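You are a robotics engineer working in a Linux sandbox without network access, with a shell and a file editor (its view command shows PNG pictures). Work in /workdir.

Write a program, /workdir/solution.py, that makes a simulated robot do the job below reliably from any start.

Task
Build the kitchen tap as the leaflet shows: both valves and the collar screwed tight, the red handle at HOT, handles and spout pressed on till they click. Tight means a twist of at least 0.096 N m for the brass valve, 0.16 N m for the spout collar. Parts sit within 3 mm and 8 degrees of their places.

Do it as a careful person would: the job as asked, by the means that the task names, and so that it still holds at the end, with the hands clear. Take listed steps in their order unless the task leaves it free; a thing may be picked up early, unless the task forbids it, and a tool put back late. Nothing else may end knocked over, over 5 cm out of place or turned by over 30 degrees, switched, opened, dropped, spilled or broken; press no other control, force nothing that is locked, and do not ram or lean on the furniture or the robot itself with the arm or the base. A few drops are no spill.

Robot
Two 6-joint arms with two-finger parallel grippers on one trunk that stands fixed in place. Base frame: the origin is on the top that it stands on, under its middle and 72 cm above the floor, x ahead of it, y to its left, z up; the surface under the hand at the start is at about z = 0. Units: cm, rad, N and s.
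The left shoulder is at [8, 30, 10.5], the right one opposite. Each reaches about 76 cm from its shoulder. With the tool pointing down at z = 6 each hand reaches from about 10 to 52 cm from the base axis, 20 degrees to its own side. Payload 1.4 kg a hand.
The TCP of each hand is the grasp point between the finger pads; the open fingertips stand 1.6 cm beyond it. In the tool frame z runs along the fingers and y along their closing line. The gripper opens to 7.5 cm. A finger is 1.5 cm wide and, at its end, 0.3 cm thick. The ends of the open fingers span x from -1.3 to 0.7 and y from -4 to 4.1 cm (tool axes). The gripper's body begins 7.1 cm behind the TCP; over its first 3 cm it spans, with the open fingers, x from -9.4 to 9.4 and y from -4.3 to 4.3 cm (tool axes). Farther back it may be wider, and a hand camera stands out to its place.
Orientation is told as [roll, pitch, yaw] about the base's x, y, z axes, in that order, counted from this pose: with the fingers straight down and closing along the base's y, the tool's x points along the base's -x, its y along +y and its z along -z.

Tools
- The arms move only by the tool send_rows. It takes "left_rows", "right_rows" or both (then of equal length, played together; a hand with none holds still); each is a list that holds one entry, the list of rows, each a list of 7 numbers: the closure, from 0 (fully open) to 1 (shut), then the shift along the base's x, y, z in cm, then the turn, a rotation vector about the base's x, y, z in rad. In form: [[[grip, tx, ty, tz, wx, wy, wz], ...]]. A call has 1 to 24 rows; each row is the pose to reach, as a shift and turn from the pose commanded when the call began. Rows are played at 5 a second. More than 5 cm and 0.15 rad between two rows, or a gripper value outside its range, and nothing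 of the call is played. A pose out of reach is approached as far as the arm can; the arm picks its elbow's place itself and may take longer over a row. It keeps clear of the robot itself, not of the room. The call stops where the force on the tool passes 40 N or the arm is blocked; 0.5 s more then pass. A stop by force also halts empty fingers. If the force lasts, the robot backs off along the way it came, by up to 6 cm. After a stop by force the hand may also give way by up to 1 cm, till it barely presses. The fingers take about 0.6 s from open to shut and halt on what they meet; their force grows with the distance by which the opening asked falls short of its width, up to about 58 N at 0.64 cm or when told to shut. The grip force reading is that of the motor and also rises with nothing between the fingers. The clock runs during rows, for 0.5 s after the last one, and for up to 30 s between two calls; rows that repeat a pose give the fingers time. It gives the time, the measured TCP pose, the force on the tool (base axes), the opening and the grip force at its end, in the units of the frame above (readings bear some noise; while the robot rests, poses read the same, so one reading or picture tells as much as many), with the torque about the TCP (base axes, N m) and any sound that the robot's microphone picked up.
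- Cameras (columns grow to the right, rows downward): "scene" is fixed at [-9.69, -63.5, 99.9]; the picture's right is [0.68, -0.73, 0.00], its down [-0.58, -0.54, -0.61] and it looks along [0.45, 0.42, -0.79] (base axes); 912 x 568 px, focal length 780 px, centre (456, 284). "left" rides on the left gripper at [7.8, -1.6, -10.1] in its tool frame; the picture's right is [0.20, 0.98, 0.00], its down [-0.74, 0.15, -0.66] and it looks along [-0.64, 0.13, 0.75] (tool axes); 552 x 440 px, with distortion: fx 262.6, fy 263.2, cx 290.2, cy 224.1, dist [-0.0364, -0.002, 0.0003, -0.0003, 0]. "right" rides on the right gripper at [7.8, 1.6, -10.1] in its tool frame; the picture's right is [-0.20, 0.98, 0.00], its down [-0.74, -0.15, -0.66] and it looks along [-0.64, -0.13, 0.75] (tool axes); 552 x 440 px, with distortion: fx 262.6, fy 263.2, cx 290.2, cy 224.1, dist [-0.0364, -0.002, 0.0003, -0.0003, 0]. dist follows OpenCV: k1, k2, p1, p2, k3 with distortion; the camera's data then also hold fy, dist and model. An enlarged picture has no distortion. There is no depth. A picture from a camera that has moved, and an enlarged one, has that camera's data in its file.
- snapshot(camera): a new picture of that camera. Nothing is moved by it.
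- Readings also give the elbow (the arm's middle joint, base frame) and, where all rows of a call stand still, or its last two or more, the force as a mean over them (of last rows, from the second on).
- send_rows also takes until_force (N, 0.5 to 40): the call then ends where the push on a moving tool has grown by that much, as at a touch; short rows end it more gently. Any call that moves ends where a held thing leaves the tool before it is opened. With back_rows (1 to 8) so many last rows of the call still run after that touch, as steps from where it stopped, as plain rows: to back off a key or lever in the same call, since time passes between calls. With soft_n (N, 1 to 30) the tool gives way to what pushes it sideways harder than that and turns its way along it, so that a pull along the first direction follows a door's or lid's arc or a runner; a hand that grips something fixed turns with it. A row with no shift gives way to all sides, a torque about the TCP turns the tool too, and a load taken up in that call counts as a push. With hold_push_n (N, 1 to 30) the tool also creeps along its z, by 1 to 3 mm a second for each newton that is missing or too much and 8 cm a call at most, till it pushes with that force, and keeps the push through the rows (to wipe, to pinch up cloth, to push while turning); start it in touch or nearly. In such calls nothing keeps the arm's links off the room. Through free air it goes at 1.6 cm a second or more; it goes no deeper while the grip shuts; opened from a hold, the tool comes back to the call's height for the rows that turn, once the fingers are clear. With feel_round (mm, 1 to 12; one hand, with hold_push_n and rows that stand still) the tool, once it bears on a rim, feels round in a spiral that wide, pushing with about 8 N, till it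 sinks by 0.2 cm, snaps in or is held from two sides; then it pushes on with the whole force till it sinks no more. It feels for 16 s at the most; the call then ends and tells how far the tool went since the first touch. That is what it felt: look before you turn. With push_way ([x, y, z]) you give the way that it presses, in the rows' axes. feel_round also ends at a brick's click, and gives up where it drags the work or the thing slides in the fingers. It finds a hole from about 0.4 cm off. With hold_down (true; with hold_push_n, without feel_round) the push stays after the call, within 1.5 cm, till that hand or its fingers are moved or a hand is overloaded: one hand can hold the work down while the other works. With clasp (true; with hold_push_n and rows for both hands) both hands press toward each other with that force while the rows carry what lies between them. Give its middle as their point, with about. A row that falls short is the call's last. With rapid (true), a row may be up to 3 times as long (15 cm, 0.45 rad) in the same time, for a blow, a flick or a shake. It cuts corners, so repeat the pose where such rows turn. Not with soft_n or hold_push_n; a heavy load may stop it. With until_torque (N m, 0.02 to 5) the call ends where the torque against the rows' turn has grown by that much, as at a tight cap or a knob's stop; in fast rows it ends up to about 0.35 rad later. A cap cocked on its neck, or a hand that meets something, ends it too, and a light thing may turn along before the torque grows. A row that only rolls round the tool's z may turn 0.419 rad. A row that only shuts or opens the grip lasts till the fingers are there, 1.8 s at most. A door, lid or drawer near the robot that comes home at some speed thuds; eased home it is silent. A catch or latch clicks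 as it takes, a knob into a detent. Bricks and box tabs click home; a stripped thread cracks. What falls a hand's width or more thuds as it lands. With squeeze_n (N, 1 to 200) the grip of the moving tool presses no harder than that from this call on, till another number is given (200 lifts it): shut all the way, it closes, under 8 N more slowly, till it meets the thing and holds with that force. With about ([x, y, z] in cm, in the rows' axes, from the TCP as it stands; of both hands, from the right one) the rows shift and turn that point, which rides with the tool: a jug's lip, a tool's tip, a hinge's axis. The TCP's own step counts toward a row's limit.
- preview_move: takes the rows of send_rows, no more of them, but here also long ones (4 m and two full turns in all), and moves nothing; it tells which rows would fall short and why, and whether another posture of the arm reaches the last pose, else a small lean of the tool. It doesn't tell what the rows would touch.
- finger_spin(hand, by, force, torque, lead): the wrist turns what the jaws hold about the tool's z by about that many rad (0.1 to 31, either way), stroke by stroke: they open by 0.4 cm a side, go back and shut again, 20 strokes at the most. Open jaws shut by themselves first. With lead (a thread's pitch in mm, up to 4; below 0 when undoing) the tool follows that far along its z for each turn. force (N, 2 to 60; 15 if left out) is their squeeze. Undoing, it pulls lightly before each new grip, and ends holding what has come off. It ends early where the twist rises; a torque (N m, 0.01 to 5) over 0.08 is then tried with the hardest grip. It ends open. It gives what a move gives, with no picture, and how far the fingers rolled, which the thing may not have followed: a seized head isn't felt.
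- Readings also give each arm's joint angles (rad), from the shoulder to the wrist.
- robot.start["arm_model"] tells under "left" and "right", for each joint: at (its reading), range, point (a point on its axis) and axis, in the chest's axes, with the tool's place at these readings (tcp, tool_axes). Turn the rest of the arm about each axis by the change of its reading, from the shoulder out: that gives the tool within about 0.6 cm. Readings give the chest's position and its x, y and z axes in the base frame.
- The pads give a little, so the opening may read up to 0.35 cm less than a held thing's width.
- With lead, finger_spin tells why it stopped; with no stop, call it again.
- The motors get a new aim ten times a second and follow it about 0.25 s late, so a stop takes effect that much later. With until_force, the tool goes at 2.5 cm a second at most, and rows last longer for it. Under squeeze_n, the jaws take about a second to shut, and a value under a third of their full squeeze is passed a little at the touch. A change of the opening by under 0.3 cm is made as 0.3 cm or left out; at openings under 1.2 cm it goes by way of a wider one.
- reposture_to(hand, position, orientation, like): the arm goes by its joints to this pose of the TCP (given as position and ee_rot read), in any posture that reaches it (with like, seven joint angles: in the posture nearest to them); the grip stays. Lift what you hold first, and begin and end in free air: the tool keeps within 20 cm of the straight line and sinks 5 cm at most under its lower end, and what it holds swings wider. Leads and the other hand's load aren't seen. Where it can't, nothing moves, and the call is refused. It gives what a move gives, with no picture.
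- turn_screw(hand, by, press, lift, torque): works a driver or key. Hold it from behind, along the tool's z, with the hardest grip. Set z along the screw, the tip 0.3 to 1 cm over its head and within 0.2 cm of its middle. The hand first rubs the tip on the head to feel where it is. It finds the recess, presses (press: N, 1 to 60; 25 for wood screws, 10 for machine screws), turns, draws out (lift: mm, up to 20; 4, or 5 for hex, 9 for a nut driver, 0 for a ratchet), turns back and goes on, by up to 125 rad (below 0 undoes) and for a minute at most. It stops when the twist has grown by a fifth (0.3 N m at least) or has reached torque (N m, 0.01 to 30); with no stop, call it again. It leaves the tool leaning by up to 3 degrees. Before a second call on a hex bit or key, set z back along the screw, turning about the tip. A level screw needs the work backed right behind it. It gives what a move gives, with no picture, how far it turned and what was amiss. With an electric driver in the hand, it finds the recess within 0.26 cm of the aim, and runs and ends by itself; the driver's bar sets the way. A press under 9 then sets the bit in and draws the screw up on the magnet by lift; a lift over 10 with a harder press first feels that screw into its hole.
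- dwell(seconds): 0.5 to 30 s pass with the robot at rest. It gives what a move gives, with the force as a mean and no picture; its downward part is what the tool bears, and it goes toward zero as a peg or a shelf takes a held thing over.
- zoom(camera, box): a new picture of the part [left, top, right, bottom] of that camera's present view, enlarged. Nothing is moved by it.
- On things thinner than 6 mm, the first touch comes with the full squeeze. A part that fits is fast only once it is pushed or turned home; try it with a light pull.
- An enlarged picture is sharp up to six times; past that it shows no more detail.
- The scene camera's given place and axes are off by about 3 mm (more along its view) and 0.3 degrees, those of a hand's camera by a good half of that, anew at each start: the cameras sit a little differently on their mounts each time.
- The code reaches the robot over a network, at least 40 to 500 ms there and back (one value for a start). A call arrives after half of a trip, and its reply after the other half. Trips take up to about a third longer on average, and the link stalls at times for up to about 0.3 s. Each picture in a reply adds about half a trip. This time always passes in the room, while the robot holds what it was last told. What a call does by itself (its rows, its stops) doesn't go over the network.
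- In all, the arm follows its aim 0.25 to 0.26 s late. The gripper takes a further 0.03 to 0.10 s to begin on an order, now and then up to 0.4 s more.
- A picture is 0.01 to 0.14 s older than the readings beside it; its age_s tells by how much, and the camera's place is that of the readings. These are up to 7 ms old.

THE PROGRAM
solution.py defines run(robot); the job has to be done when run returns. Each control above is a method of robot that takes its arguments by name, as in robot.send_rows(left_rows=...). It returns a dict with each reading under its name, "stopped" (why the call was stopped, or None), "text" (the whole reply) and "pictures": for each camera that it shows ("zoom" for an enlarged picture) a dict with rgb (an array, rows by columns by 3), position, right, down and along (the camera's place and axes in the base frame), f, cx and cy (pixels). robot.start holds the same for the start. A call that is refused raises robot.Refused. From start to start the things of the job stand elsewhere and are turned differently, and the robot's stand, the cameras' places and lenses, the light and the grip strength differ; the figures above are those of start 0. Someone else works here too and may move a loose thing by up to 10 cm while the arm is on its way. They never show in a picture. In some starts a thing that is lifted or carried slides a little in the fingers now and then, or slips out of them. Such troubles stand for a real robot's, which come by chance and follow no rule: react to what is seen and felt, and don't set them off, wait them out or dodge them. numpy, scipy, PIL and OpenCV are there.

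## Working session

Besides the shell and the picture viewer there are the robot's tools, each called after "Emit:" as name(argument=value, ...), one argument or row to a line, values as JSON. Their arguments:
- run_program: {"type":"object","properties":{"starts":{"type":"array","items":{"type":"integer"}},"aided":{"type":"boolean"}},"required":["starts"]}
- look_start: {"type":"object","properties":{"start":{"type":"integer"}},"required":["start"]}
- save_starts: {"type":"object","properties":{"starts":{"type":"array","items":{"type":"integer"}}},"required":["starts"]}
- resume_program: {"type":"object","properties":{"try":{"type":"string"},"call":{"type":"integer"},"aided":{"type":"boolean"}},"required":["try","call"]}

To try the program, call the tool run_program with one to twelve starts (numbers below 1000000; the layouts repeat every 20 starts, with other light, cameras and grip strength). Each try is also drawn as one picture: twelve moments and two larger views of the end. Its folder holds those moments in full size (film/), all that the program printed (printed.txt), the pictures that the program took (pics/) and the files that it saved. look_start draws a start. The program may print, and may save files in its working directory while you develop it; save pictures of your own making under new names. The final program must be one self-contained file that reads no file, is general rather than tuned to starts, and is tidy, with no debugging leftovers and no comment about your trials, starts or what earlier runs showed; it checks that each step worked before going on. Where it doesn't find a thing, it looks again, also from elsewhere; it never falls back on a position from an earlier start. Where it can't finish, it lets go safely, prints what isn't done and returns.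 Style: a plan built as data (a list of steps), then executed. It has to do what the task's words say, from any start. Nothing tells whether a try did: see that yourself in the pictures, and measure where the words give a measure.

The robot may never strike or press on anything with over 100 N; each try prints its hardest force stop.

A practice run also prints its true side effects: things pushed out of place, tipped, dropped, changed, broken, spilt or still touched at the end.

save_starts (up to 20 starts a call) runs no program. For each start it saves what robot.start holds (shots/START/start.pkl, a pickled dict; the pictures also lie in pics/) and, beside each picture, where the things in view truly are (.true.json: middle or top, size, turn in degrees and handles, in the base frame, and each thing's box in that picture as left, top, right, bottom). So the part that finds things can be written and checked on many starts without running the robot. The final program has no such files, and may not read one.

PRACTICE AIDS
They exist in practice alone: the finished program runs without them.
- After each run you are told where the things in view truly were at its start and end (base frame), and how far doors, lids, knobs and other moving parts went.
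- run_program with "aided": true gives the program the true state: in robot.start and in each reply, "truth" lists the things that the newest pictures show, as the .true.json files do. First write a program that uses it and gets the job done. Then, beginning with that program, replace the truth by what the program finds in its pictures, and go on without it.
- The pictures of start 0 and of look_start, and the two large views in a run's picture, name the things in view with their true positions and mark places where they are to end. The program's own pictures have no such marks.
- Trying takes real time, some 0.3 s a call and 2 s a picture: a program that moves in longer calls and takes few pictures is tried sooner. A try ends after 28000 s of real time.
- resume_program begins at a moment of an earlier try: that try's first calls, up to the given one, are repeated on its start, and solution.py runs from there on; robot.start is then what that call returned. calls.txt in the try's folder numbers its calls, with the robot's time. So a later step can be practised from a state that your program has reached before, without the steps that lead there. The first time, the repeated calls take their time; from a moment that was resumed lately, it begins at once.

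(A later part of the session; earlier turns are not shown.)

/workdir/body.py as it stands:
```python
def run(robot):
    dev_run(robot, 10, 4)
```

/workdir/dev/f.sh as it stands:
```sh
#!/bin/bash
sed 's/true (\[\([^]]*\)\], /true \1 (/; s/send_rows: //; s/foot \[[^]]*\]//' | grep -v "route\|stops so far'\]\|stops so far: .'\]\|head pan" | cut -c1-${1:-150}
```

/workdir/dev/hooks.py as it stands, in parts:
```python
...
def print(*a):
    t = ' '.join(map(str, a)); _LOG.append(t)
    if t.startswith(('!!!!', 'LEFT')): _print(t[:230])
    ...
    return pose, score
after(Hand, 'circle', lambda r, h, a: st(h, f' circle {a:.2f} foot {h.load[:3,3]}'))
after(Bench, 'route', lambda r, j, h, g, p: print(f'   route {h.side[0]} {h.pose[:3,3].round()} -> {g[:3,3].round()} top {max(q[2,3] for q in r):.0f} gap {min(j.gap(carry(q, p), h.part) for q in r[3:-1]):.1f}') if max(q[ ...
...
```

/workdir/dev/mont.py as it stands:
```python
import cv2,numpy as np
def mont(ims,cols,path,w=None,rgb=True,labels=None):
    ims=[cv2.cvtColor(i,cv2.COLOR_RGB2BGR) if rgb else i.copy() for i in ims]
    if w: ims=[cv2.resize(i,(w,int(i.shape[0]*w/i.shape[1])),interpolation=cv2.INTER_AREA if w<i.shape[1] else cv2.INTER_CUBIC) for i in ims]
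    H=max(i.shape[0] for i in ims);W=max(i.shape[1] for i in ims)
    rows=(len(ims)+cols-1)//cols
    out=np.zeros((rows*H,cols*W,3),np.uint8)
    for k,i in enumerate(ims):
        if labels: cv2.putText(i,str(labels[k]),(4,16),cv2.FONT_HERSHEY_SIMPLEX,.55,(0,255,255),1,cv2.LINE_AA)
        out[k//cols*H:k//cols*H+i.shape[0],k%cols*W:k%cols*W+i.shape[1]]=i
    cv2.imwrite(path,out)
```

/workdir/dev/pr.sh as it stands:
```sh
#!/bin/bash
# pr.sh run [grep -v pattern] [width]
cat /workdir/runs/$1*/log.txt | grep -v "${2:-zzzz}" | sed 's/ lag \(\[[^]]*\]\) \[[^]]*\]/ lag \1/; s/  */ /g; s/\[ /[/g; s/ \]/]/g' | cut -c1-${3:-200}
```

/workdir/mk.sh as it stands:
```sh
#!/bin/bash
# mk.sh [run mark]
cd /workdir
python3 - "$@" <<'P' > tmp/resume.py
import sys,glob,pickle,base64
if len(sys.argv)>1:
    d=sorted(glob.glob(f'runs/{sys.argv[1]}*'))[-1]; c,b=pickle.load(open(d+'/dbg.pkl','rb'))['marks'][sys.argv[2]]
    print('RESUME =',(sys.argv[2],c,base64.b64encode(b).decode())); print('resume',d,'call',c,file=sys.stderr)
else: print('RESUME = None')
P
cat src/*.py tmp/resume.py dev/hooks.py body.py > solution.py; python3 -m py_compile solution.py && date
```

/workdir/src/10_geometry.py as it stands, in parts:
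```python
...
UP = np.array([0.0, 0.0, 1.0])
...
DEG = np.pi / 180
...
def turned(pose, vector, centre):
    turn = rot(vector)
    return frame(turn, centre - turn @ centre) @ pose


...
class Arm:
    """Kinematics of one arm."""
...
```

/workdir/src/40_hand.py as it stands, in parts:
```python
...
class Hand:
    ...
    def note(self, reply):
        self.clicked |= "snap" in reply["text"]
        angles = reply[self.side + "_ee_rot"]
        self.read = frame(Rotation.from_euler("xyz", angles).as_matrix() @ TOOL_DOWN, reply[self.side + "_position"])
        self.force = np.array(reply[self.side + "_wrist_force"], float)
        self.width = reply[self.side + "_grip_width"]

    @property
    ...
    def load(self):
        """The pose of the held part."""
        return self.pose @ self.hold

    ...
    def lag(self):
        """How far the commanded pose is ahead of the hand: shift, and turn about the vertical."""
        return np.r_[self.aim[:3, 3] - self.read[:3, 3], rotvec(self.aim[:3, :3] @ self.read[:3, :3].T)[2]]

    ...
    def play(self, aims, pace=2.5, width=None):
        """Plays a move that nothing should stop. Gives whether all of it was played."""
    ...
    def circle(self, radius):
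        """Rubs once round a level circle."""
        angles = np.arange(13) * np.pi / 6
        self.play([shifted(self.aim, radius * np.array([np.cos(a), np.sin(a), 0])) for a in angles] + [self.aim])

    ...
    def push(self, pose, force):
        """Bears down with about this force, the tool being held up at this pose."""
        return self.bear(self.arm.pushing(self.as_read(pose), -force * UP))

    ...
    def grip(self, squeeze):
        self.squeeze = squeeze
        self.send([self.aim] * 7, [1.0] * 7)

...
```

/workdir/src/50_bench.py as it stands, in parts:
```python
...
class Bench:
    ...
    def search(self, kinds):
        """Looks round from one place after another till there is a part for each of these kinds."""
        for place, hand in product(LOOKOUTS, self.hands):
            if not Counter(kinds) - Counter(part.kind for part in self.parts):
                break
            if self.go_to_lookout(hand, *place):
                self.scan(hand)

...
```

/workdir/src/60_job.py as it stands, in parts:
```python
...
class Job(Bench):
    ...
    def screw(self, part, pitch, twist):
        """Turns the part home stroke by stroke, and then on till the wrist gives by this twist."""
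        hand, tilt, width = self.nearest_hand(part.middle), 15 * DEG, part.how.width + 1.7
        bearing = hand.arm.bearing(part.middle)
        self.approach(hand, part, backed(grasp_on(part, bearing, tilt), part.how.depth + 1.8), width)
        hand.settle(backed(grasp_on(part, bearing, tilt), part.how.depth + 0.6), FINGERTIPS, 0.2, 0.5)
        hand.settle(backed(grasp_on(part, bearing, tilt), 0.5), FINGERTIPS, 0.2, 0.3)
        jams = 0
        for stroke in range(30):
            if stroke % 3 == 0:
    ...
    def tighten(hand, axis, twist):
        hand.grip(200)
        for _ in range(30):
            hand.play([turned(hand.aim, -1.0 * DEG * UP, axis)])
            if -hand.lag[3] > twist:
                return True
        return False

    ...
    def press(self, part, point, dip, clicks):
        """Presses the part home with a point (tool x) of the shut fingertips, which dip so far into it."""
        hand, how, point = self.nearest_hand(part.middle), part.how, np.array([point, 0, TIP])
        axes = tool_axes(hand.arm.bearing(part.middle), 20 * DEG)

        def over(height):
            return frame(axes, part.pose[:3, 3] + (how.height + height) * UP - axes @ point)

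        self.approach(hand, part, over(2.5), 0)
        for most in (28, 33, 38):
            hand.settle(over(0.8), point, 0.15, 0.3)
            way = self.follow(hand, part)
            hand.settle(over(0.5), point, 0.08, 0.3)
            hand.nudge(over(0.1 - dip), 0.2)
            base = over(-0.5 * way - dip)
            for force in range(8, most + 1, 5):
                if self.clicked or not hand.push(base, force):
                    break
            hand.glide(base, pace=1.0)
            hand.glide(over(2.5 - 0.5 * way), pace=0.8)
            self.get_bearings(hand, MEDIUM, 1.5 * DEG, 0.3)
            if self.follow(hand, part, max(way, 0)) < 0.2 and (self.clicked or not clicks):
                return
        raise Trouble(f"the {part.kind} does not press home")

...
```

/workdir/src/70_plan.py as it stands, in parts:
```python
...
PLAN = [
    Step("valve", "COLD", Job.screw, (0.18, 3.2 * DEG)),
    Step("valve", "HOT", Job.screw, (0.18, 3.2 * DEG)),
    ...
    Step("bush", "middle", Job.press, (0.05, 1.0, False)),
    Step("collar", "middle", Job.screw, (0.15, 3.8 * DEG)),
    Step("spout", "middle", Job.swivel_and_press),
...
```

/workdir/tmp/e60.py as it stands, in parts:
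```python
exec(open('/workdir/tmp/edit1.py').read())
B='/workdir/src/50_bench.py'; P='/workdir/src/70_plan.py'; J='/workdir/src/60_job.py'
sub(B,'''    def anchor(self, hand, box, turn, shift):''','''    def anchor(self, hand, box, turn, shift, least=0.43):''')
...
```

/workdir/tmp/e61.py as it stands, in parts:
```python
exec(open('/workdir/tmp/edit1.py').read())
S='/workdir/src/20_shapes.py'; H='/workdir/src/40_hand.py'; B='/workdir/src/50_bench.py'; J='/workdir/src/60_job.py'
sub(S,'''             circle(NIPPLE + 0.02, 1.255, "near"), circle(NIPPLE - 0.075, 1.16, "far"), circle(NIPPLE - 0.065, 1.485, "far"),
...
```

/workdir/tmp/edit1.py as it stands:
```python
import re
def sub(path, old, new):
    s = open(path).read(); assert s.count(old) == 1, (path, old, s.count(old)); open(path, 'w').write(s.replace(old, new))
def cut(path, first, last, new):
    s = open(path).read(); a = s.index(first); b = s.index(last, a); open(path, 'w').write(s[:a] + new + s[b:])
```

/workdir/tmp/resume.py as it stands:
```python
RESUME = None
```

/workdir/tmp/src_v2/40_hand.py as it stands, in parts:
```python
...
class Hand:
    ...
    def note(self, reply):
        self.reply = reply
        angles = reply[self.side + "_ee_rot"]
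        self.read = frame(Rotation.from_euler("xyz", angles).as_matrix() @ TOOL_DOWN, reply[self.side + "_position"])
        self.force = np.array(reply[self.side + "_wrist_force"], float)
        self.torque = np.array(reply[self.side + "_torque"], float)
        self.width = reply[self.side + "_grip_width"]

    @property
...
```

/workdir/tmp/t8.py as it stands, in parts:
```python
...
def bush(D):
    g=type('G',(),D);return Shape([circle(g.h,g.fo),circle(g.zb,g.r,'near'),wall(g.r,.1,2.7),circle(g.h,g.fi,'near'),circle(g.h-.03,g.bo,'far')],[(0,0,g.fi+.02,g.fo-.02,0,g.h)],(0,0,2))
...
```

```bash
cd /workdir; cat > tmp/t63.py <<'E'
import pickle,glob,sys,re,numpy as np
np.set_printoptions(precision=2,suppress=True,linewidth=200)
for k in sys.argv[1:]:
    d=glob.glob(f'runs/{k}*')[0]
    D=pickle.load(open(d+'/dbg.pkl','rb')); L={c:(n,kw,r) for c,n,kw,r in D['log']}
    m=list(re.finditer(r'\[(\d+)\] tighten True.*\| (\w)',open(d+'/log.txt').read()))[-1]
    c=int(m[1]); s={'l':'left','r':'right'}[m[2]]
    first=max(k for k in range(c) if k in L and 'until_torque' in L[k][1])
    print(d)
    for k in range(first-1,c+3):
        n,kw,r=L[k]
        if n=='send_rows': print(k,'yaw %.1f'%(r[s+'_ee_rot'][2]*57.3),'T',r[s+'_torque'],'F',r[s+'_wrist_force'],'w',r[s+'_grip_width'],r[s+'_gripper_force'],'q6 %.1f'%(57.3*r[s+'_joint angles'][5]),(r['stopped'] or '')[:18])
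E
python3 tmp/t63.py 028_start41 028_start34 028_start32
```

```text
runs/028_start41
890 yaw 95.2 T [0.08, -0.21, -0.08] F [-2.2, -2.1, 0.3] w 3.65 21.2 q6 78.5 
891 yaw -1.3 T [-0.15, 0.11, -0.12] F [-1.7, -0.9, 0.4] w 3.73 25.5 q6 96.0 stopped in row 15 
892 yaw -1.3 T [-0.48, 0.17, -0.15] F [-0.3, 1.8, 0.4] w 3.7 52.9 q6 96.0 
893 yaw -1.4 T [-0.52, 0.13, 0.0] F [-0.5, 0.9, 0.8] w 3.7 52.5 q6 96.1 
894 yaw -1.6 T [-0.48, 0.16, 0.11] F [0.0, 1.3, -0.1] w 3.7 52.7 q6 96.2 
895 yaw -2.2 T [-0.2, -0.01, 0.24] F [-0.1, 0.3, 1.7] w 3.7 52.5 q6 96.6 
896 yaw -2.7 T [-0.3, -0.05, 0.27] F [-0.1, 0.1, 0.0] w 3.7 52.5 q6 96.6 
897 yaw -3.8 T [-0.3, -0.09, 0.26] F [0.2, 0.0, -0.7] w 3.7 52.3 q6 97.0 
898 yaw -4.7 T [-0.44, -0.02, 0.29] F [0.1, 0.2, 0.0] w 3.7 52.4 q6 97.2 
899 yaw -5.4 T [-0.57, 0.08, 0.25] F [-0.4, 0.2, -0.3] w 3.7 51.8 q6 97.4 
900 yaw -6.6 T [-0.6, 0.17, 0.27] F [0.2, 0.3, -0.1] w 3.7 52.2 q6 97.8 
901 yaw -7.2 T [-0.62, 0.23, 0.25] F [-0.4, 2.0, -0.2] w 3.7 52.8 q6 98.0 
902 yaw -8.3 T [-0.77, 0.24, 0.27] F [-0.8, 1.4, -0.2] w 3.7 52.4 q6 98.2 
903 yaw -9.0 T [-0.89, 0.27, 0.28] F [-0.4, 0.8, 0.3] w 3.7 52.4 q6 98.4 
904 yaw -9.9 T [-0.36, -0.07, 0.36] F [-2.0, -0.8, 0.6] w 3.7 52.9 q6 98.6 
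905 yaw -11.0 T [-0.53, 0.05, 0.34] F [-1.2, 0.5, -0.2] w 3.7 52.3 q6 98.8 
906 yaw -11.6 T [-0.5, -0.04, 0.38] F [-2.6, -0.7, 0.9] w 3.7 52.1 q6 98.9 
907 yaw -12.9 T [-0.49, 0.07, 0.37] F [0.9, 1.9, 1.1] w 3.7 52.1 q6 99.2 
908 yaw -13.8 T [-0.67, 0.25, 0.33] F [0.9, 2.1, 1.2] w 3.7 52.4 q6 99.4 
909 yaw -14.5 T [-0.92, 0.35, 0.35] F [0.9, 1.3, 1.8] w 3.7 52.4 q6 99.4 
910 yaw -15.2 T [-0.93, 0.37, 0.31] F [1.0, 2.0, 1.9] w 3.7 52.8 q6 99.5 
911 yaw -17.8 T [-0.05, -0.01, 0.07] F [-0.6, 0.0, 0.4] w 5.5 0.1 q6 99.5 
912 yaw -17.4 T [0.02, 0.02, -0.03] F [-1.3, -1.3, -2.3] w 5.5 0.1 q6 99.5 
runs/028_start34
916 yaw 94.4 T [-0.04, 0.02, -0.03] F [0.4, 0.0, 0.2] w 3.65 20.9 q6 79.2 
917 yaw -0.5 T [-0.19, 0.13, -0.08] F [-0.9, -0.6, 0.0] w 3.74 25.8 q6 96.3 stopped in row 14 
918 yaw -0.5 T [-0.4, 0.11, -0.04] F [-0.5, 0.3, 0.2] w 3.72 52.2 q6 96.4 
919 yaw -0.6 T [-0.42, 0.1, 0.02] F [0.3, 1.3, 1.4] w 3.72 51.4 q6 96.4 
920 yaw -0.8 T [-0.37, 0.04, 0.19] F [0.4, 0.6, -0.3] w 3.72 51.3 q6 96.6 
921 yaw -1.3 T [-0.51, 0.02, 0.19] F [-0.9, 0.6, -0.6] w 3.72 51.6 q6 96.8 
922 yaw -2.4 T [-0.47, 0.05, 0.22] F [0.2, 0.6, 0.9] w 3.72 51.1 q6 97.1 
923 yaw -3.1 T [-0.38, 0.02, 0.21] F [-0.9, 0.4, -0.5] w 3.72 51.3 q6 97.4 
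924 yaw -3.9 T [-0.53, 0.07, 0.29] F [0.3, 1.7, -0.5] w 3.72 51.0 q6 97.6 
925 yaw -4.7 T [-0.57, 0.12, 0.22] F [-1.1, 0.8, -0.1] w 3.72 51.2 q6 97.8 
926 yaw -5.4 T [-0.68, 0.04, 0.3] F [-1.9, 0.6, 0.5] w 3.72 51.3 q6 98.0 
927 yaw -6.3 T [-0.63, 0.0, 0.28] F [-1.5, 0.7, -0.2] w 3.72 51.1 q6 98.2 
928 yaw -7.3 T [-0.88, 0.14, 0.35] F [-1.2, 1.0, 0.1] w 3.72 51.4 q6 98.4 
929 yaw -8.1 T [-0.84, 0.0, 0.29] F [-2.1, -0.1, -1.1] w 3.72 51.4 q6 98.6 
930 yaw -8.8 T [-0.98, 0.17, 0.34] F [1.2, 3.2, 1.3] w 3.72 51.2 q6 98.7 
931 yaw -10.0 T [-0.97, 0.29, 0.3] F [3.0, 2.7, 3.0] w 3.72 51.2 q6 99.0 
932 yaw -10.6 T [-0.99, 0.26, 0.33] F [1.5, 3.2, 0.6] w 3.72 51.7 q6 99.1 
933 yaw -11.7 T [-0.92, 0.2, 0.37] F [1.0, 3.3, 1.2] w 3.72 51.5 q6 99.3 
934 yaw -12.5 T [-1.02, 0.26, 0.37] F [1.4, 3.0, 2.8] w 3.72 51.5 q6 99.5 
935 yaw -15.2 T [-0.05, -0.08, 0.07] F [-0.3, 1.9, -1.2] w 5.52 0.1 q6 99.5 
936 yaw -15.0 T [-0.01, 0.01, 0.02] F [-0.1, 0.5, -0.1] w 5.52 0.1 q6 99.5 
runs/028_start32
913 yaw 90.0 T [-0.1, -0.09, 0.0] F [-2.5, -0.6, -0.1] w 3.64 21.4 q6 76.6 
914 yaw -27.5 T [0.05, -0.04, -0.16] F [0.2, 1.9, 1.3] w 3.64 21.2 q6 104.5 stopped in row 16 
915 yaw -27.5 T [0.05, 0.0, -0.05] F [-0.1, 0.9, -0.3] w 3.58 54.6 q6 104.6 
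916 yaw -27.7 T [0.1, 0.0, 0.07] F [-0.3, -0.5, -0.8] w 3.58 54.2 q6 104.6 
917 yaw -28.1 T [0.0, 0.09, 0.22] F [-0.1, -0.7, -0.6] w 3.58 54.9 q6 104.7 
918 yaw -28.6 T [-0.3, 0.26, 0.16] F [-0.4, -1.7, 0.5] w 3.58 55.1 q6 104.7 
919 yaw -29.3 T [-0.4, 0.32, 0.24] F [0.2, -0.5, -0.1] w 3.58 54.5 q6 104.9 
920 yaw -30.6 T [-0.05, 0.12, 0.27] F [-0.1, -1.9, -0.3] w 3.58 55.2 q6 105.1 
921 yaw -31.3 T [-0.3, 0.36, 0.24] F [-0.7, -1.9, -0.4] w 3.58 54.3 q6 105.2 
922 yaw -32.6 T [0.09, -0.06, 0.27] F [1.6, 0.2, 1.0] w 3.58 54.8 q6 105.3 
923 yaw -33.4 T [-0.2, 0.19, 0.2] F [1.7, -0.6, 1.2] w 3.58 55.0 q6 105.3 
924 yaw -34.2 T [-0.17, 0.33, 0.3] F [3.6, 1.5, 0.8] w 3.58 54.7 q6 105.5 
925 yaw -35.0 T [-0.4, 0.39, 0.26] F [2.1, -0.1, 1.6] w 3.58 54.6 q6 105.6 
926 yaw -35.9 T [-0.23, 0.28, 0.26] F [-0.5, -0.8, -0.9] w 3.58 55.1 q6 105.8 
927 yaw -36.6 T [-0.36, 0.38, 0.28] F [1.8, 0.7, -0.1] w 3.58 54.5 q6 105.8 
928 yaw -37.7 T [-0.4, 0.37, 0.34] F [0.1, -0.8, -0.6] w 3.58 54.8 q6 105.8 
929 yaw -38.8 T [-0.25, 0.26, 0.29] F [0.5, -1.4, 0.3] w 3.58 54.8 q6 106.0 
930 yaw -40.2 T [-0.39, 0.36, 0.26] F [1.9, 0.1, 0.4] w 3.58 55.0 q6 106.1 
931 yaw -40.8 T [-0.35, 0.38, 0.29] F [1.3, -0.5, -0.4] w 3.58 54.7 q6 106.2 
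932 yaw -41.9 T [-0.37, 0.4, 0.34] F [1.6, -0.8, -0.5] w 3.6 55.1 q6 106.3 
933 yaw -42.5 T [-0.29, 0.25, 0.36] F [0.0, -1.6, 0.1] w 3.6 54.8 q6 106.3 
934 yaw -42.7 T [-0.26, 0.16, 0.57] F [0.4, -1.1, 0.4] w 3.6 54.8 q6 106.3 
935 yaw -42.9 T [0.04, -0.07, 0.74] F [0.3, -2.8, -0.1] w 3.6 55.0 q6 106.4 
936 yaw -46.6 T [-0.01, -0.03, 0.04] F [0.4, -0.6, 0.3] w 5.51 0.1 q6 106.4 
937 yaw -46.3 T [0.0, 0.0, 0.03] F [1.6, 0.2, 0.8] w 5.51 0.1 q6 106.4 
```

```bash
cd /workdir; cat > tmp/t64.py <<'E'
import pickle,glob,sys,re,numpy as np
from scipy.spatial.transform import Rotation as R
which=int(sys.argv[2])
for d in sorted(glob.glob(f'runs/{sys.argv[1]}*')):
    D=pickle.load(open(d+'/dbg.pkl','rb')); L={c:(n,kw,r) for c,n,kw,r in D['log']}
    txt=open(d+'/log.txt').read()
    m=list(re.finditer(r'\[(\d+)\] tighten True.*\| (\w)',txt))[which]
    c=int(m[1]); s={'l':'left','r':'right'}[m[2]]
    first=max(k for k in range(c) if k in L and 'until_torque' in L[k][1])
    tr=re.search(r'follow .* true \(\[.*?\], (\S+),',txt[m.end():])[1]
    y=[R.from_euler('xyz',L[k][2][s+'_ee_rot']) for k in range(first+1,c+1)]
    adv=[-(b*a.inv()).as_rotvec()[2]*57.3 for a,b in zip(y,y[1:])]
    print(d[-2:],'yaw0 %4.0f'%(L[first][2][s+'_ee_rot'][2]*57.3),'true',tr,'turned %.1f'%sum(adv),'adv',' '.join('%d'%round(10*a) for a in adv),'| Tz',' '.join('%d'%round(100*L[k][2][s+'_torque'][2]) for k in range(c-4,c+1)))
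E
python3 tmp/t64.py 028 2; python3 tmp/t64.py 028 0 | head -6;  python3 tmp/t64.py 028 1 | head -4
```

```text
32 yaw0  -28 true -83.0 turned 15.4 adv 1 4 5 7 13 7 14 8 8 8 9 7 11 11 14 5 11 6 2 3 | Tz 29 34 36 57 74
33 yaw0  -28 true -81.0 turned 14.1 adv 2 1 4 12 6 12 15 7 6 11 12 11 7 14 8 3 3 5 | Tz 35 30 44 64 69
34 yaw0   -1 true -121.0 turned 12.1 adv 1 3 5 11 7 8 8 7 9 10 8 6 12 6 11 8 | Tz 34 30 33 37 37
35 yaw0  -25 true -82.0 turned 13.8 adv 2 1 4 8 8 8 11 10 9 8 9 10 7 14 8 12 8 0 | Tz 27 36 31 38 61
36 yaw0  -20 true -79.0 turned 14.1 adv 1 1 3 12 8 12 7 10 9 9 10 9 12 11 8 10 8 1 | Tz 28 32 33 31 58
37 yaw0  -19 true -139.0 turned 14.8 adv 1 2 8 6 10 9 8 12 7 10 14 8 13 9 9 10 6 3 4 | Tz 30 28 31 52 67
38 yaw0  -14 true -125.0 turned 12.0 adv 1 1 6 7 12 7 10 13 7 12 5 13 10 12 2 3 | Tz 28 34 33 49 54
39 yaw0  -18 true -139.0 turned 14.7 adv 0 2 4 12 7 15 7 6 10 9 9 12 10 8 15 5 8 2 4 | Tz 28 35 33 52 63
40 yaw0  -18 true -107.0 turned 14.6 adv 2 1 8 6 12 9 10 13 6 12 9 13 6 9 13 8 6 3 2 | Tz 33 33 51 56 69
41 yaw0   -1 true -123.0 turned 14.1 adv 1 2 6 5 11 9 7 12 6 11 7 9 11 6 13 9 7 7 | Tz 38 37 33 35 31
42 yaw0   -2 true -119.0 turned 12.7 adv 1 1 3 9 10 10 9 8 9 11 12 9 8 11 12 3 2 | Tz 31 32 37 43 56
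43 yaw0  -10 true -124.0 turned 14.1 adv 1 1 4 11 5 12 9 8 9 11 6 12 10 9 13 9 9 1 | Tz 33 32 35 31 47
32 yaw0   85 true -90.0 turned 0.6 adv 1 0 0 5 | Tz 9 18 34 47 57
33 yaw0  -32 true -91.0 turned 5.6 adv 2 3 7 11 10 7 4 7 6 | Tz 19 26 38 40 54
34 yaw0   97 true -90.0 turned 4.8 adv 2 3 4 10 11 8 3 7 | Tz 18 16 23 34 40
35 yaw0   89 true -90.0 turned 2.4 adv 1 5 6 6 3 4 | Tz 17 17 37 41 49
36 yaw0  -24 true -90.0 turned 6.6 adv 1 3 8 11 10 10 9 10 3 2 | Tz 26 16 21 42 42
37 yaw0  -23 true -90.0 turned 8.4 adv 1 4 8 8 9 15 7 12 8 3 4 5 | Tz 21 21 34 40 51
32 yaw0  -82 true -91.0 turned 9.7 adv 2 5 12 9 8 12 7 14 8 4 4 6 6 | Tz 27 38 44 50 56
33 yaw0  -85 true -91.0 turned 7.3 adv 1 2 8 6 13 8 11 12 5 2 5 | Tz 18 17 22 38 47
34 yaw0   30 true -92.0 turned 3.7 adv 2 3 9 10 5 4 4 | Tz 18 20 29 39 49
35 yaw0  -29 true -91.0 turned 5.3 adv 2 0 7 11 10 10 7 1 5 | Tz 18 23 28 32 45
```

```bash
cd /workdir; cat > tmp/t65.py <<'E'
import sys,glob,os,cv2,json
sys.path.insert(0,'/workdir/dev')
from mont import mont
d=glob.glob(f'/workdir/runs/{sys.argv[1]}*')[0]
calls=[l.split() for l in open(d+'/calls.txt') if l[0].isdigit()]
z=[(int(c[0]),float(c[1])) for c in calls if c[-1]=='zoom']
fs=sorted(glob.glob(d+'/pics/*_zoom.png'),key=lambda s:int(os.path.basename(s).split('_')[0]))[-len(z):]
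a,b,n=map(int,sys.argv[2:5]); k=float(sys.argv[5]); cols=int(sys.argv[6])
sel=[(c,f) for (c,t),f in zip(z,fs) if a<=c<=b]
if len(sys.argv)>7: sel=[(c,f) for c,f in sel if json.load(open(f[:-3]+'json'))['f']>float(sys.argv[7])]
sel=sel[::n]
mont([cv2.resize(cv2.cvtColor(cv2.imread(f),cv2.COLOR_BGR2RGB),None,fx=k,fy=k,interpolation=cv2.INTER_AREA) for c,f in sel],cols,'/workdir/tmp/a.png',labels=[c for c,f in sel]); print(len(sel))
E
python3 tmp/t65.py 029_start100 672 850 1 0.36 6 600
```

```text
32
```

View /workdir/tmp/a.png

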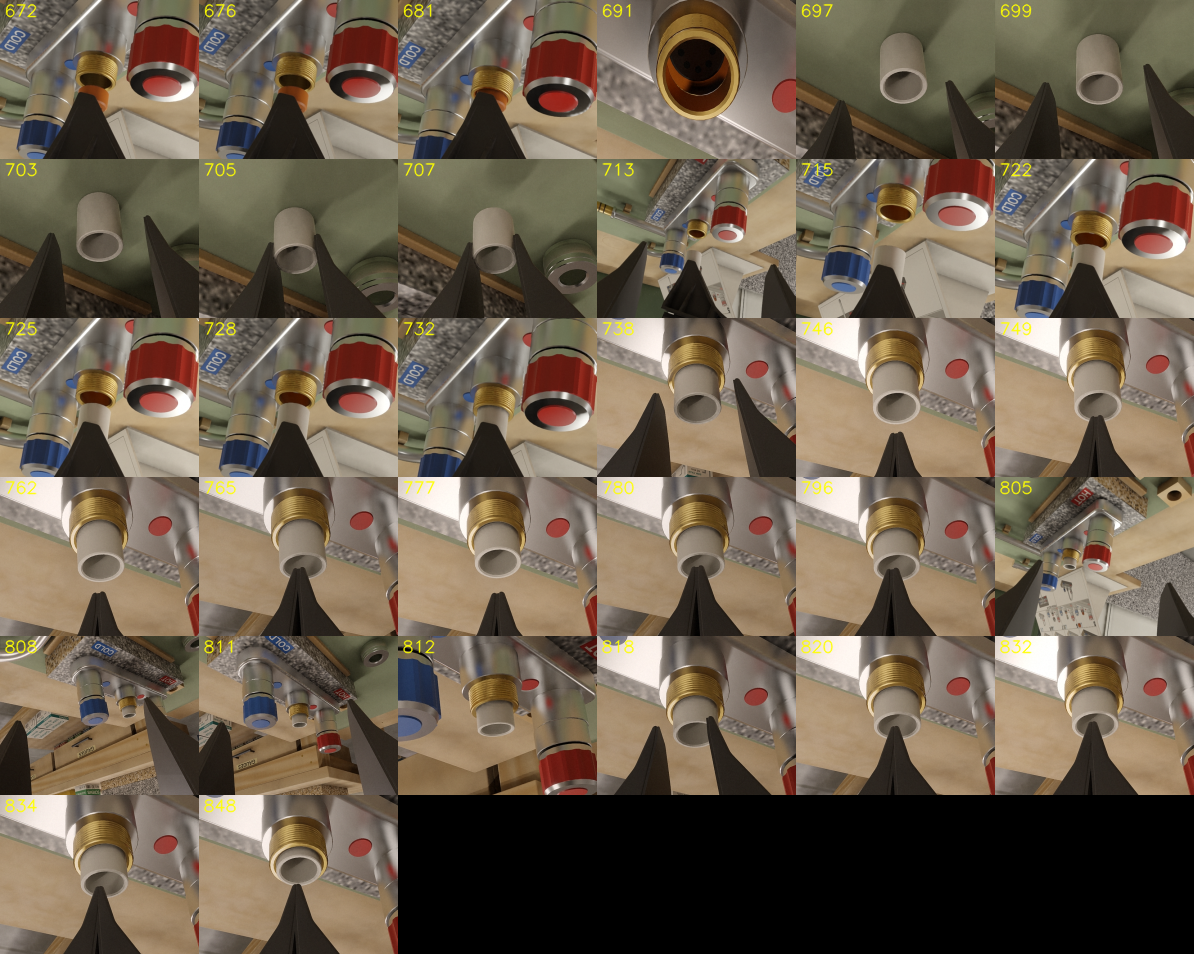

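```bash
cd /workdir; for d in runs/028_*; do awk '/#### step 7/{f=1} /#### step 8/{f=0} f' $d/log.txt | python3 -c "
import sys,re
o=[]
for l in sys.stdin:
    m=re.search(r'push (\d+) \w+ +(foot (\S+))?.*tcp \[ *(\S+) +(\S+) +([\d.]+)',l)
    if m: o.append(f'{m[1]}:{float(m[3] or m[6]):.1f}')
    m=re.search(r'follow (\S+) bush.*true \(\[.*, (\S+)\], \S+, (\d+)\)',l)
    if m and (not o or o[-1][0]!='<'): o.append(f'<z{m[2]} lean{m[3]}>')
print('${d: -2}',' '.join(o)[:190])"; done
```

```text
32 8:10.6 11:10.6 14:10.3 17:10.3 20:10.2 23:9.4 <z11.3 lean8> 8:13.0 13:12.9 18:12.8 23:12.6 28:12.0 <z11.0 lean6> 8:12.8 13:12.7 18:12.6 23:12.3 28:11.7 33:11.4 <z10.4 lean4> 8:12.2 13:12.2 1
33 8:10.1 11:9.9 14:9.7 <z11.4 lean1> 8:13.1 13:12.9 18:11.9 23:11.3 28:11.0 <z9.8 lean1>
34 8:10.4 11:10.2 14:10.0 17:9.9 20:9.5 <z11.0 lean1> 8:12.8 13:12.8 18:12.5 23:11.6 28:11.1 <z9.8 lean2>
35 8:10.2 11:10.0 14:9.8 17:9.4 <z11.1 lean0> 8:12.9 13:12.9 18:12.0 23:11.4 28:11.1 <z9.8 lean1>
36 8:10.2 11:10.0 14:9.7 17:9.4 <z11.2 lean1> 8:12.9 13:12.8 18:11.6 23:11.4 28:11.1 <z9.8 lean1>
37 8:10.2 11:9.9 14:9.8 17:9.6 <z11.4 lean0> 8:13.2 13:13.1 18:12.8 23:11.9 28:11.3 <z10.3 lean3> 8:12.0 13:11.9 18:11.8 23:11.7 28:10.8 33:10.6 <z9.8 lean2>
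38 8:10.2 11:10.0 14:9.8 17:9.5 <z11.3 lean1> 8:13.1 13:13.0 18:12.4 23:11.5 28:11.2 <z9.8 lean1>
39 8:10.2 11:10.0 14:9.9 17:9.7 <z11.4 lean1> 8:13.2 13:13.2 18:12.8 23:11.4 28:11.1 <z9.8 lean1>
40 8:10.1 11:9.8 14:9.4 <z11.1 lean1> 8:12.8 13:12.5 18:11.4 23:11.3 28:10.8 <z9.8 lean0>
41 8:10.2 11:10.0 14:9.9 17:9.7 20:9.6 <z11.3 lean1> 8:13.3 13:13.2 18:13.0 23:11.8 28:11.4 <z9.8 lean2>
42 8:10.1 11:9.9 14:9.7 <z11.4 lean1> 8:13.1 13:12.9 18:11.9 23:11.2 28:11.0 <z9.8 lean1>
43 8:10.2 11:10.0 14:9.7 17:9.5 <z11.2 lean1> 8:13.0 13:12.9 18:11.9 23:11.4 28:11.3 <z9.8 lean0>
```

```bash
cd /workdir; cat > tmp/e62.py <<'E'
exec(open('/workdir/tmp/edit1.py').read())
H='/workdir/src/40_hand.py'; J='/workdir/src/60_job.py'; P='/workdir/src/70_plan.py'
sub(H,'''        self.width = reply[self.side + "_grip_width"]
''','''        self.torque = np.array(reply[self.side + "_torque"], float)
        self.width = reply[self.side + "_grip_width"]
''')
sub(J,'''        """Turns the part home stroke by stroke, and then on till the wrist gives by this twist."""''',
'''        """Turns the part home stroke by stroke, and then on till the wrist feels this twist (N m)."""''')
sub(J,'''        hand.grip(200)
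        for _ in range(30):
            hand.play([turned(hand.aim, -1.0 * DEG * UP, axis)])
            if -hand.lag[3] > twist:
                return True
''','''        """Turns on by degrees. Friction blurs the torque reading, so the wrist's give has to bear it out."""
        hand.grip(200)
        for _ in range(32):
            hand.play([turned(hand.aim, -1.0 * DEG * UP, axis)])
            by_give = -hand.lag[3] * Arm.STIFFNESS[-1] / 100
            if by_give > twist + (0.2 if hand.torque[2] > twist else 0.5):
                return True
''')
sub(J,'''                if self.clicked or not hand.push(base, force):
                    break
''','''                if self.clicked or not hand.push(base, force):
                    break
                if force == 28 < most:
                    hand.circle(1.2)  # rocking frees a part that is cocked
''')
s=open(P).read().replace('(0.18, 3.2 * DEG)','(0.18, 0.35)').replace('(0.15, 3.8 * DEG)','(0.15, 0.45)'); open(P,'w').write(s)
E
python3 tmp/e62.py
sed -i "s/after(Hand, 'circle', lambda r, h, a: st(h, f' circle {a:.2f} foot {h.load\[:3,3\]}'))/after(Hand, 'circle', lambda r, h, a: st(h, f' circle {a:.2f}' + (f' foot {h.load[:3,3]}' if h.part else '')))/" dev/hooks.py; grep -c "if h.part else ''" dev/hooks.py
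printf 'def run(robot):\n    dev_run(robot, 9, 4)\n' > body.py; ./mk.sh 028_start32 7p
```

```text
2
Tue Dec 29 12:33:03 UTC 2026resume runs/028_start32 call 712
```

Emit:
resume_program(
  try="028_start32",
  call=712,
  aided=true,
)

```text
start 32: the program ran to its end; ended at 1995 s after 212 calls; force stops 0; side effects: none; picture: runs/030_start32/film.png
truly, at the start (base frame, cm): valve shroud middle [24.0, -26.8, 2.1], turned -90.0 degrees; valve shroud middle [27.5, -33.2, 2.1], turned -90.0 degrees; flow limiter middle [25.0, -13.0, 1.8], turned -90.0 degrees; spout bush middle [25.0, -5.5, 2.6], turned -90.0 degrees; brass valve middle [35.5, 13.0, 3.9], turned -90.0 degrees; red tap handle middle [42.5, 19.7, 2.7], turned -90.0 degrees; brass valve middle [42.8, 13.0, 3.9], turned -90.0 degrees; blue tap handle middle [38.3, 25.7, 2.7], turned -90.0 degrees; spout collar middle [25.0, 2.0, 2.3], turned -90.0 degrees; swan neck spout middle [33.2, -27.0, 3.4], turned -125.0 degrees; tap leaflet middle [59.6, -43.7, 13.3], turned -90.0 degrees; tap body middle [36.5, -4.0, 6.0], turned -90.0 degrees; tap kit board middle [32.5, -4.0, 1.4], turned -90.0 degrees; vice jaw middle [41.4, 64.0, 9.3], slid to -0.2 (shut -0.2, open 5.5); worktop end piece middle [72.0, 45.0, 19.4], turned 0.0 degrees; vice handle middle [29.3, 64.0, 5.7], turned to 0.0 degrees (shut 0.0, open 4900.0)
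truly, at the end (base frame, cm): valve shroud middle [36.5, 4.6, 10.5], turned -99.0 degrees; valve shroud middle [36.5, -12.5, 10.5], turned -46.0 degrees; spout bush middle [36.6, -3.9, 9.8], turned -92.0 degrees; brass valve middle [36.6, -12.4, 10.1], turned -90.0 degrees; red tap handle middle [36.6, 4.6, 13.0], turned -115.0 degrees; brass valve middle [36.6, 4.6, 10.1], turned -91.0 degrees; blue tap handle middle [36.6, -12.4, 13.0], turned -137.0 degrees; spout collar middle [36.6, -3.9, 10.5], turned -82.0 degrees; swan neck spout middle [33.3, -26.9, 3.4], turned -127.0 degrees; tap body middle [36.6, -3.9, 6.0], turned -90.0 degrees; tap kit board middle [32.5, -4.0, 1.4], turned -90.0 degrees; vice handle middle [29.3, 64.0, 5.7], turned to 0.0 degrees (shut 0.0, open 4900.0); vice jaw middle [41.4, 64.0, 9.3], slid to -0.2 (shut -0.2, open 5.5)
truly, parts that move: vice jaw slides from -2 (shut) to 55 (open) mm: -2 at the start, -2 to -2 on the way, -2 at the end; vice handle turns from 0 (shut) to 4900 (open) degrees: 0 at the start, 0 to 0 on the way, 0 at the end
LEFT []
```

```bash
cd /workdir; dev/pr.sh 030_start32 | grep -v "fit#" | grep "push\|circle\|follow.*bush\|tighten\|!!!!\|####" | sed 's/ lag.*F / F /' | dev/f.sh 140 | head -40
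```

```text
#### step 7 bush at middle
[719] follow 1.27 bush est [36.5 -3.9 11.07] lean 0.0 true 36.4, -4.0, 11.3 (-95.0, 8) | r tcp [35.73 -4.45 16.39] yaw 40.2 F [0.2 -0.7 0.4]
[722] follow 1.19 bush est [36.5 -3.9 10.99] lean 0.0 true 36.4, -4.0, 11.3 (-95.0, 8) | r tcp [35.95 -4.27 14.9] yaw 40.2 F [2.9 1.1 1.3] w
[726] push 8 True | r tcp [35.97 -4.51 13.02] yaw 40.3 F [-3.4 -1.5 9.2] w 0.0
[727] push 13 True | r tcp [35.99 -4.52 12.92] yaw 40.4 F [-3.5 -2.5 13.8] w 0.0
[728] push 18 True | r tcp [35.98 -4.49 12.8] yaw 40.5 F [-2.7 -3.2 18.6] w 0.0
[729] push 23 True | r tcp [35.98 -4.53 12.49] yaw 40.5 F [-2.3 -1.6 23.1] w 0.0
[730] push 28 True | r tcp [35.93 -4.59 12.08] yaw 40.5 F [-2.2 -2.3 25.5] w 0.0
[734] follow 1.18 bush est [36.6 -3.9 10.98] lean 0.0 true 36.5, -4.0, 11.1 (-95.0, 7) | r tcp [35.74 -4.49 16.07] yaw 40.6 F [-2.5 -1.2 -2.
[737] follow 1.02 bush est [36.6 -3.9 10.82] lean 0.0 true 36.5, -4.0, 11.1 (-95.0, 7) | r tcp [35.92 -4.34 14.62] yaw 40.6 F [0.4 0.7 0.8] 
[740] push 8 True | r tcp [35.95 -4.44 12.93] yaw 40.5 F [0.5 0.2 10.4] w 0.0
[741] push 13 True | r tcp [35.95 -4.45 12.81] yaw 40.5 F [-0.7 0. 14.4] w 0.0
[742] push 18 True | r tcp [35.96 -4.37 12.53] yaw 40.5 F [-2.8 -1.5 17.4] w 0.0
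[743] push 23 True | r tcp [35.97 -4.46 12.29] yaw 40.5 F [-1.7 -0.8 22.3] w 0.0
[744] push 28 True | r tcp [35.96 -4.47 11.14] yaw 40.6 F [-1.9 -1.3 23.4] w 0.0
[745] circle 1.20 | r tcp [36.01 -4.33 11.12] yaw 40.8 F [-1. -0.6 23.6] w 0.0
[746] push 33 True | r tcp [36.06 -4.42 10.7] yaw 40.7 F [-0.1 -0.3 27.6] w 0.0
[750] follow -0.12 bush est [36.6 -3.9 9.68] lean 0.0 true 36.6, -3.9, 9.8 (-92.0, 1) | r tcp [35.78 -4.56 15.64] yaw 40.5 F [-2. -0.4 -0.8]
#### step 8 collar at middle
[809] circle 0.25  | l tcp [36.06 -3.79 12.23] yaw -49.2 F [-0.5 -3.4 4.1] w 3.74
[810] circle 0.37  | l tcp [36.08 -3.8 12.2] yaw -49.3 F [1.5 -3.7 4.8] w 3.74
[919] tighten True T [0.09, -0.02, 0.58] | r tcp [36.59 -4.23 12.03] yaw -40.2 F [0.5 -1.4 0.4] w 3.58
```

```bash
cd /workdir; printf 'def run(robot):\n    dev_run(robot, 8, 2)\n' > body.py; ./mk.sh 028_start32 7p; sed -i 's/if force == 28 < most:/if force == 28:/' solution.py; grep -n "force == 28" solution.py
```

```text
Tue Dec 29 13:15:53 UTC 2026
1512:                if force == 28:resume runs/028_start32 call 712
```

Emit:
resume_program(
  try="028_start32",
  call=712,
  aided=true,
)

```text
start 32: the program ran to its end; ended at 1642 s after 55 calls; force stops 1, the hardest at 40 N; side effects: none; picture: runs/031_start32/film.png
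truly, at the start (base frame, cm): valve shroud middle [24.0, -26.8, 2.1], turned -90.0 degrees; valve shroud middle [27.5, -33.2, 2.1], turned -90.0 degrees; flow limiter middle [25.0, -13.0, 1.8], turned -90.0 degrees; spout bush middle [25.0, -5.5, 2.6], turned -90.0 degrees; brass valve middle [35.5, 13.0, 3.9], turned -90.0 degrees; red tap handle middle [42.5, 19.7, 2.7], turned -90.0 degrees; brass valve middle [42.8, 13.0, 3.9], turned -90.0 degrees; blue tap handle middle [38.3, 25.7, 2.7], turned -90.0 degrees; spout collar middle [25.0, 2.0, 2.3], turned -90.0 degrees; swan neck spout middle [33.2, -27.0, 3.4], turned -125.0 degrees; tap leaflet middle [59.6, -43.7, 13.3], turned -90.0 degrees; tap body middle [36.5, -4.0, 6.0], turned -90.0 degrees; tap kit board middle [32.5, -4.0, 1.4], turned -90.0 degrees; vice jaw middle [41.4, 64.0, 9.3], slid to -0.2 (shut -0.2, open 5.5); worktop end piece middle [72.0, 45.0, 19.4], turned 0.0 degrees; vice handle middle [29.3, 64.0, 5.7], turned to 0.0 degrees (shut 0.0, open 4900.0)
truly, at the end (base frame, cm): valve shroud middle [36.5, 4.6, 10.5], turned -99.0 degrees; valve shroud middle [36.5, -12.5, 10.5], turned -46.0 degrees; spout bush middle [36.6, -3.9, 9.8], turned -94.0 degrees; red tap handle middle [36.5, 4.6, 13.0], turned -115.0 degrees; blue tap handle middle [36.6, -12.4, 13.0], turned -137.0 degrees; spout collar middle [25.0, 2.0, 2.3], turned -90.0 degrees; swan neck spout middle [33.3, -26.9, 3.4], turned -126.0 degrees; tap body middle [36.6, -3.9, 6.0], turned -90.0 degrees; tap kit board middle [32.5, -4.0, 1.4], turned -90.0 degrees; vice handle middle [29.3, 64.0, 5.7], turned to 0.0 degrees (shut 0.0, open 4900.0); vice jaw middle [41.4, 64.0, 9.3], slid to -0.2 (shut -0.2, open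 5.5)
truly, parts that move: vice jaw slides from -2 (shut) to 55 (open) mm: -2 at the start, -2 to -2 on the way, -2 at the end; vice handle turns from 0 (shut) to 4900 (open) degrees: 0 at the start, 0 to 0 on the way, 0 at the end
!!!! trouble Trouble('the right arm was stopped: stopped in row 3 (right hand): the force on the tool passed its limit at 40 N (the readings are from after the stop); the commanded pose is now the measured one') ['perform:1618', '
LEFT []
```

```bash
cd /workdir; dev/pr.sh 031_start32 | grep -v "fit#" | grep "push\|circle\|follow.*bush\|tighten\|!!!!\|####" | sed 's/ lag.*F / F /' | dev/f.sh 125 | head -40
```

```text
#### step 7 bush at middle
[719] follow 1.26 bush est [36.5 -3.9 11.06] lean 0.0 true 36.4, -4.0, 11.3 (-95.0, 8) | r tcp [35.72 -4.41 16.44] yaw 40.3 F
[721] follow 1.15 bush est [36.5 -3.9 10.95] lean 0.0 true 36.4, -4.0, 11.3 (-95.0, 8) | r tcp [36.03 -4.33 15.09] yaw 40.3 F
[725] push 8 True | r tcp [36.02 -4.54 12.96] yaw 40.3 F [-2.1 -1.9 10.3] w 0.0
[726] push 13 True | r tcp [36.02 -4.51 12.84] yaw 40.5 F [-2.7 -2.2 13.2] w 0.0
[727] push 18 True | r tcp [36.07 -4.52 12.67] yaw 40.4 F [-2.9 -1.4 18.6] w 0.0
[728] push 23 True | r tcp [36.08 -4.54 12.39] yaw 40.6 F [-2.4 -2.9 22.8] w 0.0
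[729] push 28 True | r tcp [35.99 -4.59 11.91] yaw 40.6 F [-3.4 -2.9 25.4] w 0.0
!!!! trouble Trouble('the right arm was stopped: stopped in row 3 (right hand): the force on the tool passed its limit at 40 
#### step 7 bush at middle
[752] follow 0.73 bush est [36.5 -3.9 10.53] lean 0.0 true 36.5, -4.0, 10.5 (-95.0, 4) | r tcp [35.91 -4.39 15.28] yaw 41.1 F
[755] follow 0.71 bush est [36.5 -3.9 10.51] lean 0.0 true 36.5, -4.0, 10.5 (-95.0, 4) | r tcp [35.95 -4.33 14.42] yaw 40.6 F
[758] push 8 True | r tcp [36.06 -4.37 12.27] yaw 40.4 F [-2. -0.6 10.6] w 0.0
[759] push 13 True | r tcp [36.07 -4.36 12.19] yaw 40.3 F [-2.8 -1.2 15.5] w 0.0
[760] push 18 True | r tcp [36.11 -4.34 11.43] yaw 40.5 F [-1.3 0.1 19.5] w 0.0
[761] push 23 True | r tcp [36.11 -4.33 11.32] yaw 40.5 F [-3.8 -0.7 22.3] w 0.0
[762] push 28 True | r tcp [35.96 -4.38 10.75] yaw 40.6 F [-2.3 -2.2 25.1] w 0.0
[763] circle 1.20 | r tcp [36.01 -4.29 10.7] yaw 41.1 F [-0.1 -1. 26.5] w 0.0
[767] follow -0.16 bush est [36.6 -3.9 9.64] lean 0.0 true 36.6, -3.9, 9.8 (-94.0, 0) | r tcp [35.63 -4.58 15.09] yaw 40.6 F 
```

```bash
cd /workdir; ./mk.sh 028_start32 7p; sed -i 's/if force == 28 < most:/if force == 23:/; s/hand.circle(1.2)  # rocking/hand.circle(0.8)  # rocking/' solution.py; grep -n -A1 "force == 23" solution.py
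```

```text
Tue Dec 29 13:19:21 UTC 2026
1512:                if force == 23:
1513-                    hand.circle(0.8)  # rocking frees a part that is cockedresume runs/028_start32 call 712
```

Emit:
resume_program(
  try="028_start32",
  call=712,
  aided=true,
)

```text
start 32: the program ran to its end; ended at 1580 s after 23 calls; force stops 0; side effects: none; picture: runs/032_start32/film.png
truly, at the start (base frame, cm): valve shroud middle [24.0, -26.8, 2.1], turned -90.0 degrees; valve shroud middle [27.5, -33.2, 2.1], turned -90.0 degrees; flow limiter middle [25.0, -13.0, 1.8], turned -90.0 degrees; spout bush middle [25.0, -5.5, 2.6], turned -90.0 degrees; brass valve middle [35.5, 13.0, 3.9], turned -90.0 degrees; red tap handle middle [42.5, 19.7, 2.7], turned -90.0 degrees; brass valve middle [42.8, 13.0, 3.9], turned -90.0 degrees; blue tap handle middle [38.3, 25.7, 2.7], turned -90.0 degrees; spout collar middle [25.0, 2.0, 2.3], turned -90.0 degrees; swan neck spout middle [33.2, -27.0, 3.4], turned -125.0 degrees; tap leaflet middle [59.6, -43.7, 13.3], turned -90.0 degrees; tap body middle [36.5, -4.0, 6.0], turned -90.0 degrees; tap kit board middle [32.5, -4.0, 1.4], turned -90.0 degrees; vice jaw middle [41.4, 64.0, 9.3], slid to -0.2 (shut -0.2, open 5.5); worktop end piece middle [72.0, 45.0, 19.4], turned 0.0 degrees; vice handle middle [29.3, 64.0, 5.7], turned to 0.0 degrees (shut 0.0, open 4900.0)
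truly, at the end (base frame, cm): valve shroud middle [36.5, 4.6, 10.5], turned -99.0 degrees; valve shroud middle [36.5, -12.5, 10.5], turned -46.0 degrees; spout bush middle [36.5, -3.9, 9.8], turned -94.0 degrees; red tap handle middle [36.5, 4.6, 13.0], turned -115.0 degrees; blue tap handle middle [36.6, -12.4, 13.0], turned -137.0 degrees; spout collar middle [25.0, 2.0, 2.3], turned -90.0 degrees; swan neck spout middle [33.3, -26.9, 3.4], turned -126.0 degrees; tap body middle [36.5, -3.9, 6.0], turned -90.0 degrees; tap kit board middle [32.5, -4.0, 1.4], turned -90.0 degrees; vice handle middle [29.3, 64.0, 5.7], turned to 0.0 degrees (shut 0.0, open 4900.0); vice jaw middle [41.4, 64.0, 9.3], slid to -0.2 (shut -0.2, open 5.5)
truly, parts that move: vice jaw slides from -2 (shut) to 55 (open) mm: -2 at the start, -2 to -2 on the way, -2 at the end; vice handle turns from 0 (shut) to 4900 (open) degrees: 0 at the start, 0 to 0 on the way, 0 at the end
LEFT []
```

```bash
cd /workdir; dev/pr.sh 032_start32 | grep -v "fit#" | grep "push\|circle\|follow.*bush\|tighten\|!!!!\|####" | sed 's/ lag.*F / F /' | dev/f.sh 110 | head -40
```

```text
#### step 7 bush at middle
[719] follow 1.30 bush est [36.5 -3.9 11.1] lean 0.0 true 36.4, -4.0, 11.3 (-95.0, 8) | r tcp [35.73 -4.45 16.
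[722] follow 1.26 bush est [36.5 -3.9 11.06] lean 0.0 true 36.4, -4.0, 11.3 (-95.0, 8) | r tcp [36.08 -4.17 14
[726] push 8 True | r tcp [36.08 -4.4 12.98] yaw 40.4 F [-0.4 -1.2 8.6] w 0.0
[727] push 13 True | r tcp [36.09 -4.42 12.9] yaw 40.4 F [-1. -0.7 14.5] w 0.0
[728] push 18 True | r tcp [36.1 -4.39 12.81] yaw 40.4 F [-2.8 -1.8 17.7] w 0.0
[729] push 23 True | r tcp [36.08 -4.45 12.55] yaw 40.5 F [-3.2 -1.6 22.4] w 0.0
[730] circle 0.80 | r tcp [36.18 -4.17 11.36] yaw 40.9 F [0.8 1.6 20.4] w 0.0
[731] push 28 True | r tcp [36.15 -4.29 11.16] yaw 40.7 F [-1.8 -1.5 22.7] w 0.0
[735] follow -0.12 bush est [36.5 -3.9 9.68] lean 0.0 true 36.5, -3.9, 9.8 (-94.0, 2) | r tcp [35.65 -4.6 16.0
```

```bash
cd /workdir; python3 - <<'E'
exec(open('/workdir/tmp/edit1.py').read())
sub('/workdir/src/60_job.py','''                if force == 28 < most:
                    hand.circle(1.2)  # rocking frees a part that is cocked
''','''                if dip and force == 23:
                    hand.circle(0.8)  # rocking it by its bore frees a part that is cocked
''')
E
python3 tmp/t65.py 029_start102 1085 1175 1 0.36 6
```

```text
49
```

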